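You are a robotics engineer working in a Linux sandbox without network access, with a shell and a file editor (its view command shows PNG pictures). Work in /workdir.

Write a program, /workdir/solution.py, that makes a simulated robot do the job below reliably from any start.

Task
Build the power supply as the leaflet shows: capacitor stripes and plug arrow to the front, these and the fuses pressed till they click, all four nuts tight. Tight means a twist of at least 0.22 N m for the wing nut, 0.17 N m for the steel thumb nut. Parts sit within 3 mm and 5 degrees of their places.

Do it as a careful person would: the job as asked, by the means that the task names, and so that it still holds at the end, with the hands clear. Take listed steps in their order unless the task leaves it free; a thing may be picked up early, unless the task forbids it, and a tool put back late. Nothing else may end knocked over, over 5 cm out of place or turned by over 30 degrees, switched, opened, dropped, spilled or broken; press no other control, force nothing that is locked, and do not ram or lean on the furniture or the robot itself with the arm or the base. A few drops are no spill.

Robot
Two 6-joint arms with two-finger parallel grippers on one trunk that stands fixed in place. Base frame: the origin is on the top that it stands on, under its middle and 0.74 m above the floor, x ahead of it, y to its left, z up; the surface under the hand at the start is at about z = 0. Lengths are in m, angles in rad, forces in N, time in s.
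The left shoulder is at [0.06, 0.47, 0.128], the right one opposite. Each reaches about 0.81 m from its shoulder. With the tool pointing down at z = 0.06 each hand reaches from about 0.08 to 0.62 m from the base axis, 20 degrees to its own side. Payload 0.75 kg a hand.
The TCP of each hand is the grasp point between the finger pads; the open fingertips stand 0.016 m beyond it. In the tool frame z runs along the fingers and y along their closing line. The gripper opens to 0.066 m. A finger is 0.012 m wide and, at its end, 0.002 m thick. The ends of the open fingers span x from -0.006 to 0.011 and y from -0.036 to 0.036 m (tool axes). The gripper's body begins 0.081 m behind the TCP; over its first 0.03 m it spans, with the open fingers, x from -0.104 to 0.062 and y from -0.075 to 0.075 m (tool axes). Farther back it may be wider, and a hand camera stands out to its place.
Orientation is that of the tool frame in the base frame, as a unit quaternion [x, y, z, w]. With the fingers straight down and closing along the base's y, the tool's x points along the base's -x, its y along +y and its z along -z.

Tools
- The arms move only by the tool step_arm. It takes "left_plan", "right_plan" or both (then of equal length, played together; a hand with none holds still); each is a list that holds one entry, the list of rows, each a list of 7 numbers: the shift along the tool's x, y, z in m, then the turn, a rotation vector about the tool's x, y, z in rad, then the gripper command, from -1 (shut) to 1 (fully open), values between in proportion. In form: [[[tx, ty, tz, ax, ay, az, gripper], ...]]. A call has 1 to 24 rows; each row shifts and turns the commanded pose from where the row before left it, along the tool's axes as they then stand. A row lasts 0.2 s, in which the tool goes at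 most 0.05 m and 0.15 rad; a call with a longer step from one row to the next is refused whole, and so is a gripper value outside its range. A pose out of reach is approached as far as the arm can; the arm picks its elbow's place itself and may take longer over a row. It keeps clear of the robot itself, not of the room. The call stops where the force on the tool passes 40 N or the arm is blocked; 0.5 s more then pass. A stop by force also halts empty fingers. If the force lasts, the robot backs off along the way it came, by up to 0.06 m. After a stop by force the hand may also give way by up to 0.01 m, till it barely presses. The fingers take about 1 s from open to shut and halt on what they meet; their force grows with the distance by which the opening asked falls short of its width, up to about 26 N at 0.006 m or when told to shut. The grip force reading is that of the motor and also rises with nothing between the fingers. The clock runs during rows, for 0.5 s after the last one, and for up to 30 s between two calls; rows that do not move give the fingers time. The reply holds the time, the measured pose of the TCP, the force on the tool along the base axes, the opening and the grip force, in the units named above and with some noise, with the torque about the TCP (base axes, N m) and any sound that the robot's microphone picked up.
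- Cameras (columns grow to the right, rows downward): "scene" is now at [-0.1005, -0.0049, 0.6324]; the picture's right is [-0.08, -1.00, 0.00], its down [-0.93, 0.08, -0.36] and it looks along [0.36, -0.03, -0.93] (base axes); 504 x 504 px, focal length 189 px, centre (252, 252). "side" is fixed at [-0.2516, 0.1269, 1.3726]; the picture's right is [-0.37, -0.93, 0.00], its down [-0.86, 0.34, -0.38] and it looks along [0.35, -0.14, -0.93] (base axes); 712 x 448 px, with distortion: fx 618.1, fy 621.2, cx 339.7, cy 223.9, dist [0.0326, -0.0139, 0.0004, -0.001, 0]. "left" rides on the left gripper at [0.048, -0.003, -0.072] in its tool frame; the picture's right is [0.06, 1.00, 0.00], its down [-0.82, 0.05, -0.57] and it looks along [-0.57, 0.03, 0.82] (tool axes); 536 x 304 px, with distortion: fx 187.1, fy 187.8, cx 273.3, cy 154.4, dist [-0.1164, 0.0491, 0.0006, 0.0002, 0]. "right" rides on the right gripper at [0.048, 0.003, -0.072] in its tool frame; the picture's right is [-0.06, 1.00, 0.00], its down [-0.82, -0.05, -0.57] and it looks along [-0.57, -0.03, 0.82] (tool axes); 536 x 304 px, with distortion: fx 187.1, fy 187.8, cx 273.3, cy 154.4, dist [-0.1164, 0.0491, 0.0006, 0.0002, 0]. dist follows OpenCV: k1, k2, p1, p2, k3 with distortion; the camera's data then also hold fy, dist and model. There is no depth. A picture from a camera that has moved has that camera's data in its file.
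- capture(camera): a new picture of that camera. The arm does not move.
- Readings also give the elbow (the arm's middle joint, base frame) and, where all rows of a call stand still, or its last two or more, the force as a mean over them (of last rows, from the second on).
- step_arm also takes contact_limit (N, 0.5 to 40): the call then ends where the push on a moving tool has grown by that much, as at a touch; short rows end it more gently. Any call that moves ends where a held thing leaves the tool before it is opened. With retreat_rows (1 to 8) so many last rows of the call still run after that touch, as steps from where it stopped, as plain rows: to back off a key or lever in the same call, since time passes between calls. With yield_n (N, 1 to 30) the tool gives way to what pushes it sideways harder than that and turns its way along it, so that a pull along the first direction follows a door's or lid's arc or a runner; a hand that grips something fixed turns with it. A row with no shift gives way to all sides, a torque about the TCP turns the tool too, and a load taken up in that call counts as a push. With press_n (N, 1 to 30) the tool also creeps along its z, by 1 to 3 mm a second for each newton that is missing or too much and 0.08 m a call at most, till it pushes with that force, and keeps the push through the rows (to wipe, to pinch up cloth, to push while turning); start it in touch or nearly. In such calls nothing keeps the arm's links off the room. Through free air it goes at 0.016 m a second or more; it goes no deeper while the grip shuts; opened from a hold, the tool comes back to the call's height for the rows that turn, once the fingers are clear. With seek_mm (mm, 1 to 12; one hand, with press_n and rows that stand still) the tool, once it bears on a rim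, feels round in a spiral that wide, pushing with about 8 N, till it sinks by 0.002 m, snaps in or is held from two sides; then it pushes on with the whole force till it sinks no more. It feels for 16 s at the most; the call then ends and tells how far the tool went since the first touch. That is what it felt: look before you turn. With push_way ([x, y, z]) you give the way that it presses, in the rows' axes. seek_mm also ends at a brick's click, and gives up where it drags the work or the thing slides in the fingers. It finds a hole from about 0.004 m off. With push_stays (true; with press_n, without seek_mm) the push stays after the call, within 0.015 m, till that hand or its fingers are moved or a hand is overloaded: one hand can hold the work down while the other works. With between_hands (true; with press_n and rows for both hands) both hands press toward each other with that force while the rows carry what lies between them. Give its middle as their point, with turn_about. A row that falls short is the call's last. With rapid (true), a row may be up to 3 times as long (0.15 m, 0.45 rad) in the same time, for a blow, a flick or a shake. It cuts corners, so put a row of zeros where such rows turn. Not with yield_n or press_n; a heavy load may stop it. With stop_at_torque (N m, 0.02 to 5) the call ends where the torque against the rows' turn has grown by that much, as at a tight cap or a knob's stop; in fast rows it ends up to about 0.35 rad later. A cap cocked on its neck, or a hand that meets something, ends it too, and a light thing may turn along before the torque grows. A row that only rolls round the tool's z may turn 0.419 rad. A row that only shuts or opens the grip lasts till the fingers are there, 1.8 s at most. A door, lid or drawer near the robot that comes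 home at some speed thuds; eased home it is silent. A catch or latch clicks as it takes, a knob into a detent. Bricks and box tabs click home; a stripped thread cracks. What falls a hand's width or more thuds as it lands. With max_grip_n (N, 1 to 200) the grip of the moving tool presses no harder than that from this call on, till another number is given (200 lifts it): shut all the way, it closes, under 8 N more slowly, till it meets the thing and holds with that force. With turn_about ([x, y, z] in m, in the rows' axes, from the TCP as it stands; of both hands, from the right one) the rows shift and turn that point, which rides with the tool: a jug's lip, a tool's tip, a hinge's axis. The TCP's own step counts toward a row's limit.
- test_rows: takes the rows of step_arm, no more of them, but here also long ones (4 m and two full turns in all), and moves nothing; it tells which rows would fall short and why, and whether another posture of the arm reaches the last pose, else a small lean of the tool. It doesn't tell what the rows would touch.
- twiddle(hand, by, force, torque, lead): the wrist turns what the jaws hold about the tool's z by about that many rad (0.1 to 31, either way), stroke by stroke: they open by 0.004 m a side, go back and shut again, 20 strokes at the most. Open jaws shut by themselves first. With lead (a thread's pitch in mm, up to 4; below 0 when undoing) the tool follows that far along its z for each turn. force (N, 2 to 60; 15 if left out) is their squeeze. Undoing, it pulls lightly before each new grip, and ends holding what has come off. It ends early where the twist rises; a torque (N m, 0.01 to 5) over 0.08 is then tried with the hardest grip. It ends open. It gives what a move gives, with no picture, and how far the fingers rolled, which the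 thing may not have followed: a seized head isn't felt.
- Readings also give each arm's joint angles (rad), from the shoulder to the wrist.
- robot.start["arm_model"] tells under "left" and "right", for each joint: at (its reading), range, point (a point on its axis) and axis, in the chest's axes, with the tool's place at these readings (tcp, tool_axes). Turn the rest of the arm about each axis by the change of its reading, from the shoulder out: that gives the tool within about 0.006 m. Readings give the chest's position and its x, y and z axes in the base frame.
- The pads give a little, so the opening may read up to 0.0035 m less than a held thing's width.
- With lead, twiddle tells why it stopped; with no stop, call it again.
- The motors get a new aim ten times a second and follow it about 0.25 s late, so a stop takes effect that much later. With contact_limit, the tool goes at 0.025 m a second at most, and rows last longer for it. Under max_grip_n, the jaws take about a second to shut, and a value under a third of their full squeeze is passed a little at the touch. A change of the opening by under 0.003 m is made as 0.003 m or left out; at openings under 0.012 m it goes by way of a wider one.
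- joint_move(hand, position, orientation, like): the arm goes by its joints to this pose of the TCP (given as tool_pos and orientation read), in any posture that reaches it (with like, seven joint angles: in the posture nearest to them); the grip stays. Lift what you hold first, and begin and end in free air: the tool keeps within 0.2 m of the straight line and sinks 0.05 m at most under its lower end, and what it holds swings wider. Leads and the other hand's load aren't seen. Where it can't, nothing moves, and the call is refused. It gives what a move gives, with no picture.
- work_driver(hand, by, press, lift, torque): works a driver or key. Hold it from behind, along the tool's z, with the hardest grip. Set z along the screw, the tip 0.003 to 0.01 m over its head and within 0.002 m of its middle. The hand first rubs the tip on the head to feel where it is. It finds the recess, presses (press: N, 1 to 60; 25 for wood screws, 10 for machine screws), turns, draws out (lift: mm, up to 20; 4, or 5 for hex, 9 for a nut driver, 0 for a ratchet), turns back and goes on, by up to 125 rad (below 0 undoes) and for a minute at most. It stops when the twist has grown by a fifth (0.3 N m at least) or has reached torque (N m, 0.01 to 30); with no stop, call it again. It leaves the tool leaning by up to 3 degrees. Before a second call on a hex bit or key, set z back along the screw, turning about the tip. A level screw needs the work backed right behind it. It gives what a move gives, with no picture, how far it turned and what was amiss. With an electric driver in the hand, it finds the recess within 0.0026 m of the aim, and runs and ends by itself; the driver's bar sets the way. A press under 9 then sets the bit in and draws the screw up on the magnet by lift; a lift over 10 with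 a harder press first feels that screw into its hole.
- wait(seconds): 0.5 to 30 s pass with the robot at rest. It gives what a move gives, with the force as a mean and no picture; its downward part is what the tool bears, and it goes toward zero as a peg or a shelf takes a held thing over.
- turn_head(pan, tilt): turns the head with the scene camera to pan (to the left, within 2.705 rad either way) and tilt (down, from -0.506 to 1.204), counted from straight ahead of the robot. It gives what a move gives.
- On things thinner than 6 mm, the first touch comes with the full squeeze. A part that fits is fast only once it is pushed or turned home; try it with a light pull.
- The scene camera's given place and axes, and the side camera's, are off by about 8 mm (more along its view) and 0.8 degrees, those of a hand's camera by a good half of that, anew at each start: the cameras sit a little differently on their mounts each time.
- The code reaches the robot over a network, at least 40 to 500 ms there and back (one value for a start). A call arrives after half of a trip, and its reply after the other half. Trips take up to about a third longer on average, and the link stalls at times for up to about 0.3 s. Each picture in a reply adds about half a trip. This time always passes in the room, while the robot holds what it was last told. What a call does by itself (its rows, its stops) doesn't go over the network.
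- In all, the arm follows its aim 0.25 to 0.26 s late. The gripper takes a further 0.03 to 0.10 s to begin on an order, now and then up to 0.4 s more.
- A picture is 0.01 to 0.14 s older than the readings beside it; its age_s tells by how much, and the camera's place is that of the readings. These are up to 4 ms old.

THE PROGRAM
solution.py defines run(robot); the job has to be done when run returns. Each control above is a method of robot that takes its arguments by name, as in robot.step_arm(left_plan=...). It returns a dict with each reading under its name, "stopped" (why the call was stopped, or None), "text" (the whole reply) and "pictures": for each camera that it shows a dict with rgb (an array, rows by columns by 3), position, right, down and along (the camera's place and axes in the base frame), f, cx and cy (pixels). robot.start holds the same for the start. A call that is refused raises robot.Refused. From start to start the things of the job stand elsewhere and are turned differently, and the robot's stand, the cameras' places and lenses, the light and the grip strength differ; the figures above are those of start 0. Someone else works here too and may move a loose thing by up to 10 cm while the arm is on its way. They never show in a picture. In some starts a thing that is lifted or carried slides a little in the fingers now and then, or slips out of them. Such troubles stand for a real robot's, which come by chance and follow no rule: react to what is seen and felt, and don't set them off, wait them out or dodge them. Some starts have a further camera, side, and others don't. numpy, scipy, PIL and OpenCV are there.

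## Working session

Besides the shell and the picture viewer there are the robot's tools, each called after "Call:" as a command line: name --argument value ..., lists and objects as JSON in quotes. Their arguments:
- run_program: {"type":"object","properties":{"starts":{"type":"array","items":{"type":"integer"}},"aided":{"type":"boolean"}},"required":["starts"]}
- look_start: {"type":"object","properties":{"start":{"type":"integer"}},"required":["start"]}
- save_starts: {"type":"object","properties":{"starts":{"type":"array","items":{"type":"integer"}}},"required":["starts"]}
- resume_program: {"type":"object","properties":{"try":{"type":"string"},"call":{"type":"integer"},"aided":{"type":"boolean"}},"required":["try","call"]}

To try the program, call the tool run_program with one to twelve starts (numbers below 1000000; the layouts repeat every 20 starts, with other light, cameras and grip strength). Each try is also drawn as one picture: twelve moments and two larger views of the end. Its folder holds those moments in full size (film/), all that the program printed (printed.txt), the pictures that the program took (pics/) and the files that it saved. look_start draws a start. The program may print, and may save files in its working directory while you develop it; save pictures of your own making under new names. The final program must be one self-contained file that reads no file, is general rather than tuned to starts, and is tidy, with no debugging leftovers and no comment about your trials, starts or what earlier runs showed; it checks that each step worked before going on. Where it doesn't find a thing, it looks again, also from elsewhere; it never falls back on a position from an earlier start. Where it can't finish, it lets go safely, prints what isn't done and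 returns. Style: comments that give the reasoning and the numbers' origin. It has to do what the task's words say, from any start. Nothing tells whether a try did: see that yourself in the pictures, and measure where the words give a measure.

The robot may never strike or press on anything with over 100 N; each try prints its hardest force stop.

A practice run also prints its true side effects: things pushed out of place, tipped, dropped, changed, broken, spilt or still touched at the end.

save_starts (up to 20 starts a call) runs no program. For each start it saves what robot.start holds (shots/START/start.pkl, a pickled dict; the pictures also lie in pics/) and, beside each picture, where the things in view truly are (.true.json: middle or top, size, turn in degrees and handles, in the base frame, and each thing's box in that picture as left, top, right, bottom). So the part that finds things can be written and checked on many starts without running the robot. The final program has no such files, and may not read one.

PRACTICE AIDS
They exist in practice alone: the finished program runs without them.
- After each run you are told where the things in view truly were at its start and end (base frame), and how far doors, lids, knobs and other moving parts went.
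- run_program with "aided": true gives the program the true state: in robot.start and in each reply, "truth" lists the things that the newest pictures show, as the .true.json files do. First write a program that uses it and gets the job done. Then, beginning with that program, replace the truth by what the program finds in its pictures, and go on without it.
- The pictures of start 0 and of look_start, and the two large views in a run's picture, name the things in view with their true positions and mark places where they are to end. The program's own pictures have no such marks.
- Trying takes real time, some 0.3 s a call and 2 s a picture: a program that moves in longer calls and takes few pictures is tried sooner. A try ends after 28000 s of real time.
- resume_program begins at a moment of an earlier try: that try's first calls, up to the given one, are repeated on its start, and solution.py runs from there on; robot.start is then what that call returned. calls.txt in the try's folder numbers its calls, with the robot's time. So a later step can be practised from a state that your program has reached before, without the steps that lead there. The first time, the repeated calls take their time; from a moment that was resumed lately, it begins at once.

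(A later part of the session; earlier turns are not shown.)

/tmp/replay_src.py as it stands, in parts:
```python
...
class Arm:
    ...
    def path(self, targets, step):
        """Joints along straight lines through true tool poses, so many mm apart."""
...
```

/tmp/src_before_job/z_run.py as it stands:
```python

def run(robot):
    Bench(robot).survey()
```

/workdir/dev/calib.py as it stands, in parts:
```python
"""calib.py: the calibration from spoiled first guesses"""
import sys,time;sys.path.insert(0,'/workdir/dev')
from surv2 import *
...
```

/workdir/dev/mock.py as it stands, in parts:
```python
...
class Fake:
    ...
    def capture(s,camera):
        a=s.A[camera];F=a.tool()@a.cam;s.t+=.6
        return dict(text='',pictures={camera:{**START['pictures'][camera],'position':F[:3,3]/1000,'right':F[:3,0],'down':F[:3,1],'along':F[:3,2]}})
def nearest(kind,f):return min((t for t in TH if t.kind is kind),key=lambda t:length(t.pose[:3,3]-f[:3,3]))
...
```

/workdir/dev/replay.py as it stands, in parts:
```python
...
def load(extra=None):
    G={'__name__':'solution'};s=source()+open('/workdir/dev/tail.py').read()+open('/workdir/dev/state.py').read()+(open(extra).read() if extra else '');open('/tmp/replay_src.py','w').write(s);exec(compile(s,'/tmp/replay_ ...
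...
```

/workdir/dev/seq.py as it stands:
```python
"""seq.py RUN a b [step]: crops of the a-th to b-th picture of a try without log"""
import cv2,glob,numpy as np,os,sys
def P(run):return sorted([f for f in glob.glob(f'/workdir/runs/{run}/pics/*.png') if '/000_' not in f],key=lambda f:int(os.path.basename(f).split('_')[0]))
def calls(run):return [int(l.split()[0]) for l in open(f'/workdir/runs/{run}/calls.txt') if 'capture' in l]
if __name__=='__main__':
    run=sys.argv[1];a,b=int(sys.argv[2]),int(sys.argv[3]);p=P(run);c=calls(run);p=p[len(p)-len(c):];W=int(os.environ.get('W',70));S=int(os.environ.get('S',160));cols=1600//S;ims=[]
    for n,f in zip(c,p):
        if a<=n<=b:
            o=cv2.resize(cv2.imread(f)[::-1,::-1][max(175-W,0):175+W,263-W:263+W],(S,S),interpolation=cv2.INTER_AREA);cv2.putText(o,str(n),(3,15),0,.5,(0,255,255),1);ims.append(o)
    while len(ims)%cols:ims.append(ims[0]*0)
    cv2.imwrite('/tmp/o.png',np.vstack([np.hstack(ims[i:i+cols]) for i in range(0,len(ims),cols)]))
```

```bash
cd /workdir && cat src/i_job.py src/z_run.py
```

```text
# ---------------------------------------------------------------------------------------------
# The job.
# ---------------------------------------------------------------------------------------------
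class Seat:
    """A part's place on the chassis or the board. Its entry is the height over it at which the two first meet."""

    def __init__(self, kind, base, place, entry, angle=0.0):
        self.kind, self.base, self.place, self.entry = kind, base, pose(place, turn(Z * angle)), entry


def leaflet():
    """All seats, in the leaflet's order. The heights are the thicknesses of the parts below, added up."""
    studs = [(x, y + BOARD_PLACE[1], top) for (x, y), top in zip(CORNERS, STUD_TOPS)]
    on_board = BOARD_PLACE[2] + BOARD_TOP
    return [
        *(Seat(kind, CHASSIS, (x, y, z), BOLT_TOP - z)
          for kind, z in ((PAD, 0), (TRANSFORMER, 3), (DISC, 30.6), (WING_NUT, 33.7)) for x, y in BOLTS),
        *(Seat(SPACER, CHASSIS, (x, y, 0), top) for x, y, top in studs),
        Seat(BOARD, CHASSIS, BOARD_PLACE, max(STUD_TOPS) - BOARD_PLACE[2]),
        *(Seat(THUMB_NUT, CHASSIS, (x, y, on_board), top - on_board) for x, y, top in studs[:2]),
        *(Seat(FUSE, BOARD, (x, y, 9), 6, np.pi / 2) for x, y in FUSE_CLIPS),
        *(Seat(CAPACITOR, BOARD, (x, y, BOARD_TOP), 4.5) for x, y in CAPACITOR_RINGS),
        Seat(PLUG, BOARD, (*PLUG_SOCKET, BOARD_TOP), 7)]


SKEW = np.radians(5)  # allowed by the task
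TIGHT = {WING_NUT: 0.22, THUMB_NUT: 0.17}  # N m, from the task
# The turn after which a nut offers the same grip again (two wings, ten flats), and the opening
# with which the fingers pass round it.
REGRIP = {WING_NUT: (np.pi, 44), THUMB_NUT: (np.pi / 5, 33)}
STROKE = (-2.85, 1.6)  # rad; the wrist's range is 3.05 either way, and the rest is kept for tightening
RUN_DOWN = 38.0  # rad; either nut takes six turns from the thread's start to its seat
SNUG = 0.12  # N m; three times what the wrist's friction reads
# How high a push fit stands over its seat before the click, and from where down it is surely in its guide.
PUSH_FITS = {FUSE: (3.0, 4.8), CAPACITOR: (1.1, 3.2), PLUG: (1.5, 5.9)}


class Job(Hands):
    """Mounts the parts one by one."""

    def __init__(self, robot):
        super().__init__(robot)
        self.seats = leaflet()  # those still empty; the first is being worked on
        self.spin = 0.0  # which of its like ways round the held part is to go in

    def build(self):
        self.survey()
        while self.seats:
            self.mount(next(t for t in self.world.things if t.kind is self.seats[0].kind and not t.mounted))
            self.seats.pop(0)

    def mount(self, thing):
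        """Takes a part to its seat and makes it fast; after a mishap, begins again from where the part then is."""
        fit = self.start_nut if thing.kind in TIGHT else self.press_in if thing.kind in PUSH_FITS else self.slip_on
        fitted = False
        TRACE('say', '=====', thing.kind.name)
        for _ in range(8):
            if thing.pose is None:
                self.find(thing)
            try:
                if not fitted:
                    self.use_arm_at(thing.pose[:3, 3])
                    if thing.kind in RIGHTED:
                        self.turn_up(thing)
                        continue
                    self.pick(thing, self.best_grip(thing, self.seat()))
                    fit(thing)
                    fitted = True
                if thing.kind in TIGHT:
                    self.screw_down(thing)
                return
            except Failed as mishap:
                print(f"Trying again: {mishap}")
                TRACE('say', 'MISHAP', mishap)
                self.recover()
        raise Failed(f"the {thing.kind.name} could not be fitted")

    def recover(self):
        try:
            self.free_hand()
        except Failed:  # the thing may slip out while it is being laid down
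            self.free_hand()

    # Bringing a part to its seat

    def base(self):
        return next(thing for thing in self.world.things if thing.kind is self.seats[0].base)

    def seat(self):
        return self.base().pose @ self.seats[0].place

    def target(self, height=0.0):
        """The tool's pose with the held part so high over its seat."""
        return raised(spun(self.seat(), self.spin), height) @ inverse(self.held.pose)

    def offset(self):
        """Where the held part is, counted from its seat."""
        return self.held.where()[:3, 3] - self.seat()[:3, 3]

    def skew(self, thing):
        """How far a part is turned from its seat, above 0 counterclockwise from above."""
        return heading(inverse(spun(self.seat(), self.spin)) @ thing.where())

    def bring(self, thing):
        """Carries the held part to just over its entry."""
        arm, entry = self.arm, self.seats[0].entry

        def merit(spin):
            tool = spun(self.seat(), spin) @ inverse(thing.pose)
            if thing.kind in TIGHT:  # wound back, for a long first stroke
                return -abs(arm.clockwise * wrapped(arm.solve(tool, arm.joints)[5]) - STROKE[0] - 0.1)
            return self.merit(tool, thing.kind.width + 6, [thing, self.base()])

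        self.spin = max(spins(0 if thing.kind in TIGHT else thing.kind.period), key=merit)
        arm.clicked = False
        self.travel(self.target(entry + 20))
        self.check_hold()
        if self.seen[self.base()] is False and thing.kind is not BOARD:  # the board hides what is under it
            self.world.jolt(12 * JOLT)  # something may have pushed the chassis
            self.look()
            TRACE('say', '  BASE NOT SEEN', self.seen[self.base()])
        self.go(self.target(entry + 4), step=3)
        self.check_hold()
        TRACE('say', '  over', self.seen[self.base()], self.offset())

    def lower(self, end, enough, within=np.inf):
        """Lowers the held part to so high over its seat; a click, or a stall under the second height, counts as well.

        The joints stop with half a mm of scatter, which is about the play. So a part that stalls,
        or ends farther aside than it may, is lifted and comes down again: first against its
        miss, then also on a spiral round the aim, in case that is off.
        """
        entry, bias = self.seats[0].entry, np.zeros(3)
        for attempt in range(14):
            aside = 0.45 * np.sqrt(max(attempt - 2, 0)) * turn(Z * 2.4 * attempt) @ X
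            for _ in range(20):
                height = self.offset()[2]
                # Past the threads' starts and steps, in the top 11 mm, the strides are longer.
                sank = self.step_down(pose(bias + aside) @ self.target(), height, end, 4 if height > entry - 11 else 8)
                TRACE('say', '  lower', attempt, self.offset(), self.arm.force.round(), '' if sank else 'STALL')
                self.check_grip()
                if not sank or self.offset()[2] < end + 1:
                    break
            miss = self.offset() - aside
            if self.arm.clicked or miss[2] < enough and abs(miss[:2]).max() < within + 0.1 * attempt:
                return
            bias[:2] -= np.clip(miss[:2] / 2, -0.6, 0.6)
            self.lift(5)
        raise Failed(f"the {self.held.kind.name} did not go down to its seat")

    def lift(self, height):
        self.arm.move(self.target(min(self.offset()[2], self.seats[0].entry + 1) + height), step=2.5)
        self.world.jolt(JOLT / 2)
        self.check_hold()

    def leave(self, thing, height=0.0):
        """Lets go of the part at its seat, and looks that it is there; in doubt, again from higher up."""
        self.let_go(raised(spun(self.seat(), self.spin), height))
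        thing.mounted = True
        for _ in range(2):
            self.world.jolt(JOLT)
            self.look()
            frames = [raised(thing.pose, rise) for rise in np.arange(-2, self.seats[0].entry + 3)]
            scores = self.world.matches(self.view, thing, frames)
            seated, jammed = scores[:5].max(), scores[5:].max()
            TRACE('say', '  left', self.seen.get(thing), seated, jammed, (inverse(self.seat()) @ thing.pose)[:3, 3])
            if jammed > seated + 0.2:  # by chance, a wrong height leads by 0.1 at the most
                thing.pose = frames[scores.argmax()]
                raise Failed(f"the {thing.kind.name} did not stay down")
            # A part on its seat scores 0.3 or more; only a white spacer on the pale chassis may score 0.1.
            if seated > (0.05 if thing.kind is SPACER else 0.22):
                return
            self.go(raised(self.arm.tool(), 15), step=6)
        thing.lose()
        raise Failed(f"the {thing.kind.name} is not on its seat")

    def slip_on(self, thing):
        """Threads a part on its bolt or studs. The thin ones slide down the last mm, where the fingertips end."""
        self.bring(thing)
        under = TIP - thing.pose[2, 3]
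        end = under + 1.5 if under > -1.5 else 0
        self.lower(end, end + 2.5)
        self.leave(thing)

    # Push fits

    def bear(self, target, forces):
        """Pushes down toward a pose, harder each time, till it clicks or the hand slides past the pose."""
        arm = self.arm
        for force in forces:
            if arm.clicked or arm.tool()[2, 3] < target[2, 3] - 2:
                break
            arm.push = force
            arm.move(raised(target, arm.tool()[2, 3] - target[2, 3] - 1), rest=2)
            TRACE('say', '  bear', arm.push, (arm.tool() - target)[:3, 3], arm.force.round())
        arm.relax()

    def press_in(self, thing):
        """Pushes a part home in the fingers and, if it slides in these before it clicks, with their tips."""
        arm, kind = self.arm, thing.kind
        proud, guided = PUSH_FITS[kind]
        self.bring(thing)
        for _ in range(4):
            # The clips' end stops leave a fuse little play, and it tilts in the fingers rather than stall.
            self.lower(proud, guided, 0.6 if kind is FUSE else np.inf)
            if kind is CAPACITOR:  # after its click it can't be turned, so its stripe gets a last look
                self.check_hold()
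                if abs(self.skew(thing)) > SKEW / 2:
                    self.lift(3)
                    continue
            self.bear(self.target(), (7, 12) if kind is FUSE else (10, 15, 20, 25))  # a fuse slides at 12 N
            if arm.clicked or kind is FUSE:
                break
            self.check_hold()
            if self.offset()[2] < proud + 2:
                break
            self.lift(6)
        else:
            raise Failed(f"the {kind.name} did not go into its socket")
        self.leave(thing, 0 if arm.clicked else proud)
        if not arm.clicked and kind is CAPACITOR:
            self.square_up(thing)
        if not arm.clicked:
            self.press_with_tips(thing)

    def square_up(self, capacitor):
        """A capacitor that is let go before its click may turn by some degrees. It is turned back where it stands."""
        for _ in range(5):
            self.see_twist(capacitor)
            TRACE('say', '  SKEW', self.skew(capacitor) * 57.3)
            if abs(self.skew(capacitor)) < SKEW / 2:
                return
            self.grasp(capacitor, self.best_grip(capacitor, self.seat()))
            self.arm.roll(self.skew(capacitor), rest=1)
            self.leave(capacitor, PUSH_FITS[CAPACITOR][0])
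        raise Failed("the capacitor's stripe did not stay to the front")

    def press_with_tips(self, thing):
        arm, kind = self.arm, thing.kind
        arm.set_opening(0)
        top = pinch(self.seat(), heading(arm.tool()) + np.pi, kind.top + 0.5, MID_TIP)
        for forces in ((16, 23, 30), (22, 28, 33)):  # the task's push fits take 25 N at the most
            self.go(raised(top, PUSH_FITS[kind][0] + 3), step=4)
            self.touch_down(top)
            self.bear(top, forces)
            self.go(raised(top, 15), step=5)
            if arm.clicked:
                self.world.put(thing, spun(self.seat(), self.spin), JUST_PLACED)
                return
        # It may have jammed aslant, so it is taken out, to be laid down and taken anew.
        self.world.doubt(thing, JUST_FOUND)
        self.pick(thing, self.best_grip(thing, self.seat()))
        raise Failed(f"the {kind.name} did not click")

    # Nuts

    def start_nut(self, nut):
        """Sets a nut on its thread and gives it a first stroke under a light push."""
        arm = self.arm
        self.bring(nut)
        for _ in range(4):
            # It rests on the thread's start (4.9 or 6.1 mm up) or on the chamfer (6.9), give or take 1.3.
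            self.lower(-3, 8.2)
            arm.move(self.target(self.offset()[2] - 2))
            start = arm.wound()
            free = arm.roll(STROKE[1] - start, stop_at_torque=SNUG)
            TRACE('say', '  first stroke', free, self.offset(), arm.torque[2], arm.opening, arm.force.round())
            self.check_grip()
            # It has caught if it is now well under the chamfer; in doubt, a pull tells.
            if free and (self.offset()[2] < 6.0 or not self.comes_up()):
                self.world.put(nut, raised(self.seat(), self.offset()[2]), JUST_PLACED)
                self.held, nut.mounted = None, True
                return
            arm.roll(start - arm.wound())
            self.lift(6)
        raise Failed(f"the {nut.kind.name} did not catch its thread")

    def regrip(self, nut, limit, ahead, height=0.0):
        """Lets go of the nut, which is so high over its seat, rolls back toward that limit and takes it again."""
        arm = self.arm
        period, opening = REGRIP[nut.kind]
        back = max((arm.wound() - limit) // period, 0) * period
        for _ in range(4):
            arm.set_opening(opening)
            arm.roll(-back)
            self.world.jolt(JOLT / 2)
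            angle = heading(arm.tool()) + np.pi
            self.approach(lambda: pinch(self.seat(), angle, height + 3.5, ahead))
            if self.shut(nut.kind):
                return
            TRACE('say', '  MISGRIP', self.span)
            back = 0.8 * np.sign(arm.wound() + 1.5)  # it met the wings
        raise Failed(f"the fingers found no hold on the {nut.kind.name}")

    def is_down(self, nut):
        """Whether a picture shows the nut in the fingers on its seat."""
        nut.pose = pose(self.seat()[:3, 3], turn(Z * heading(self.arm.tool())))
        self.look()
        return self.height_seen(nut, np.arange(-1, 7, 0.5))[0] < 2.5

    def screw_down(self, nut):
        """Runs a nut down stroke by stroke, and tightens it."""
        arm, turned, idle = self.arm, STROKE[1] - STROKE[0], [0.04]
        # The twist aimed at is well over the one asked for; it is lowered only if the grip can't bear it.
        margins = [1.45, 1.3, 1.2, 1.12]
        arm.relax()
        for _ in range(24):
            # The fingertips keep clear of the seat while they can; the finer thread sinks 1 mm in 8 rad.
            self.regrip(nut, STROKE[0], 1.0, np.clip((RUN_DOWN - turned) / 8, 0, 1.5))
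            start = arm.wound()
            free = arm.roll(STROKE[1] - start, stop_at_torque=SNUG)
            turned += arm.wound() - start
            TRACE('say', '  stroke', turned, free, carry(inverse(arm.tool()), self.seat()[:3, 3]), arm.torque[2], self.span, arm.opening, arm.force.round())
            if free:
                idle.append(arm.torque[2])
            elif self.is_down(nut) or turned > 0.85 * RUN_DOWN:
                self.regrip(nut, 0.0, 2.2)  # nearer the pads' edge, the twist would squeeze the nut out
                if self.tighten(np.clip(np.median(idle), 0.03, 0.1) + margins.pop(0) * TIGHT[nut.kind]):
                    arm.set_opening(REGRIP[nut.kind][1])
                    self.go(raised(arm.tool(), 30), step=6)
                    self.world.jolt(2 * JOLT)
                    self.look()
                    return
                if not margins:
                    break
        raise Failed(f"the {nut.kind.name} did not come tight")

    def tighten(self, twist):
        """Turns on in small steps till the wrist reads this twist. False if the grip gives way first.

        The seat takes up some 0.05 N m per step. A wing nut's hub slips at about 0.15 N m, and
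        half a rad later the fingers bear on the wings.
        """
        arm = self.arm
        for _ in range(17):
            arm.roll(0.08, rest=1)
            readings = [arm.torque[2]]
            while len(readings) < 3 and np.mean(readings) > twist - 0.02:  # one reading is off by 0.025 N m
                arm.send([], rest=1)
                readings.append(arm.torque[2])
            TRACE('say', '  tighten', twist, np.array(readings), arm.opening, carry(inverse(arm.tool()), self.seat()[:3, 3]))
            if abs(arm.opening - self.span) > 1.6:
                break
            if np.mean(readings) > twist:
                return True
        return False


def run(robot):
    job = Job(robot)
    try:
        job.build()
        job.park()
        print("The power supply is built.")
    except (Failed, robot.Refused) as reason:
        print(f"Stopped: {reason}. Not done: {', '.join(seat.kind.name for seat in job.seats) or 'parking the hands'}.")
        TRACE('say', 'STOPPED', traceback.format_exc())
        if job.chassis.pose is not None:
            try:
                job.recover()
                job.park()
            except (Failed, robot.Refused) as further:
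                print(f"The hand stays where it is: {further}.")
```

```bash
cd /workdir && cat > dev/ends.py <<'EOF'
"""ends.py PREFIX: the last hand pictures of each try of a run: over the capacitors (/tmp/a.png) and over the plug (/tmp/b.png)"""
import sys,glob,os,cv2,json,numpy as np
sys.path.insert(0,'/workdir/dev')
import seq
runs=sorted(os.path.basename(d) for d in glob.glob(f'/workdir/runs/{sys.argv[1]}_*'))
def at(f):return np.array(json.load(open(f[:-3]+'json'))['position'])*1000
def caps(p):
    e=at(p[-1]);return ([f for f in p if np.linalg.norm(at(f)-e-(77,-9,17))<20] or p)[-1]
for k,name in((caps,'a'),(lambda p:p[-1],'b')):
    ims=[]
    for r in runs:
        im=cv2.imread(k(seq.P(r)))[::-1,::-1];im=im[144:304,143:343] if name=='a' else im[74:234,143:343]
        o=cv2.resize(im,(375,300),interpolation=cv2.INTER_CUBIC);cv2.putText(o,r,(3,15),0,.5,(0,255,255),1);ims.append(o)
    while len(ims)%4:ims.append(ims[0]*0)
    cv2.imwrite(f'/tmp/{name}.png',np.vstack([np.hstack(ims[i:i+4]) for i in range(0,len(ims),4)]))
EOF
python3 dev/ends.py 048; grep -v -E "s (step_arm|capture)$" runs/048_start162/calls.txt runs/048_start171/calls.txt runs/048_start154/calls.txt| cut -c1-220 | head -40
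```

```text
(no output)
```

View /tmp/a.png

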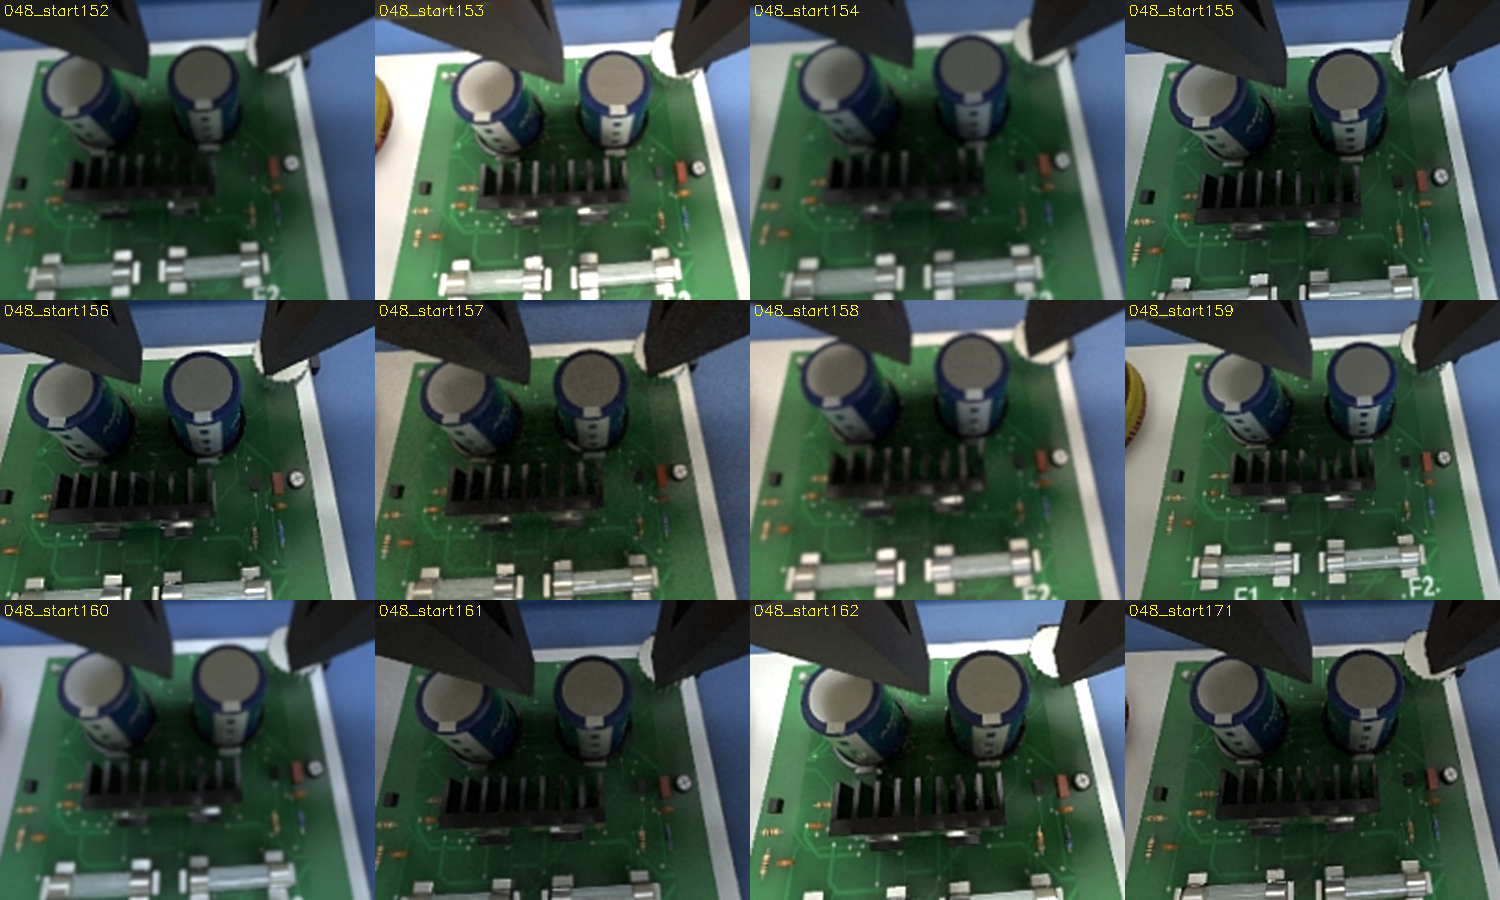

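```bash
cd /workdir && python3 dev/seq.py 048_start154 150 330 && cp /tmp/o.png /tmp/o154.png; cat runs/048_start154/printed.txt
```

```text
Trying again: the transformer is no longer where it was
Trying again: the wing nut did not go down to its seat
The power supply is built.
```

View /tmp/o154.png

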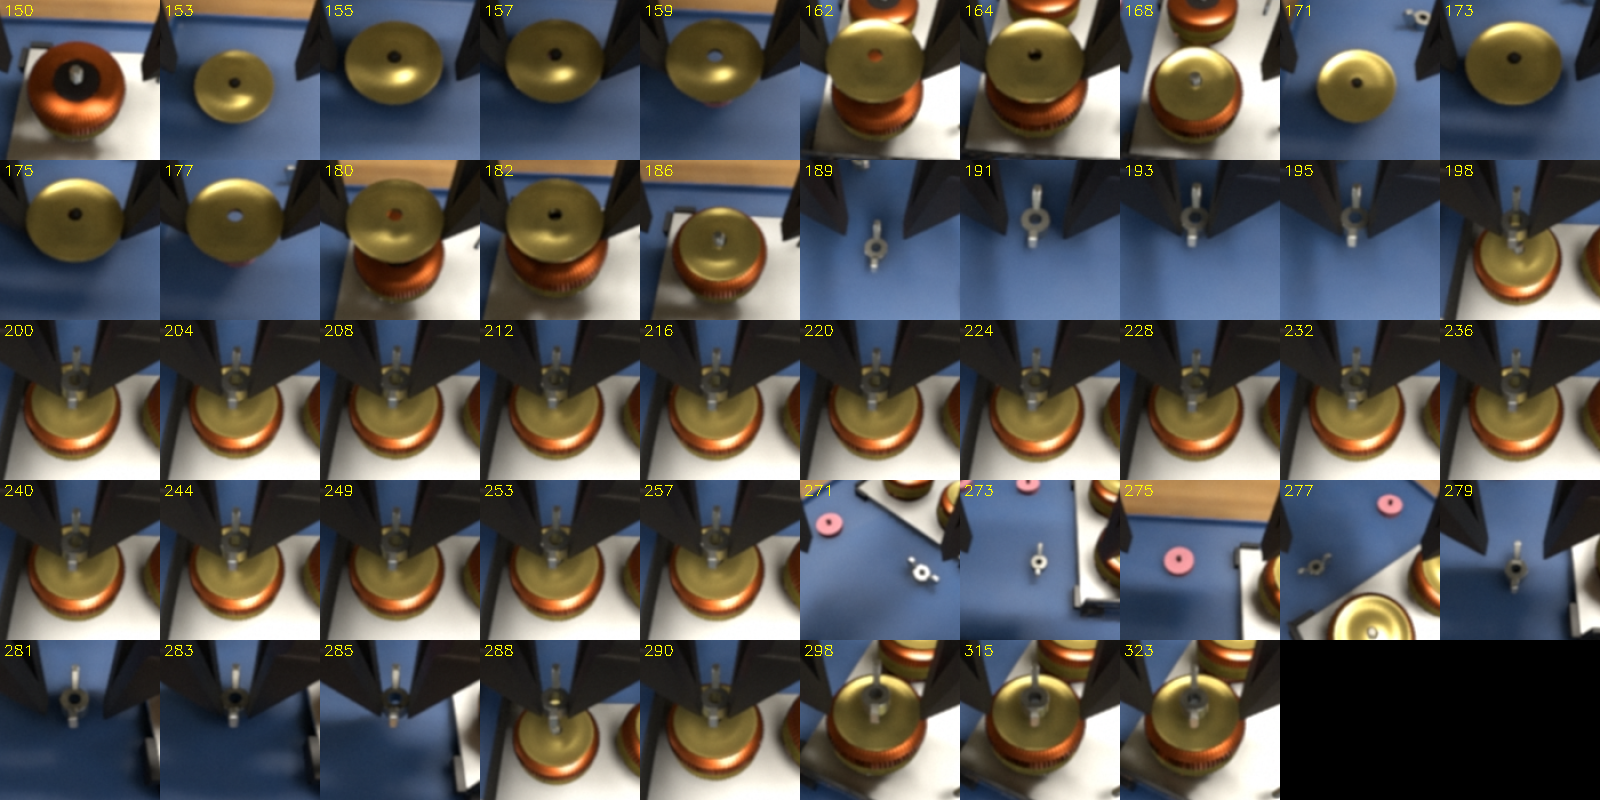

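```bash
cd /workdir && W=110 S=114 python3 dev/seq.py 048_start162 340 750 && cp /tmp/o.png /tmp/o162.png; W=110 S=114 python3 dev/seq.py 048_start171 340 750 && cp /tmp/o.png /tmp/o171.png
```

```text
(no output)
```

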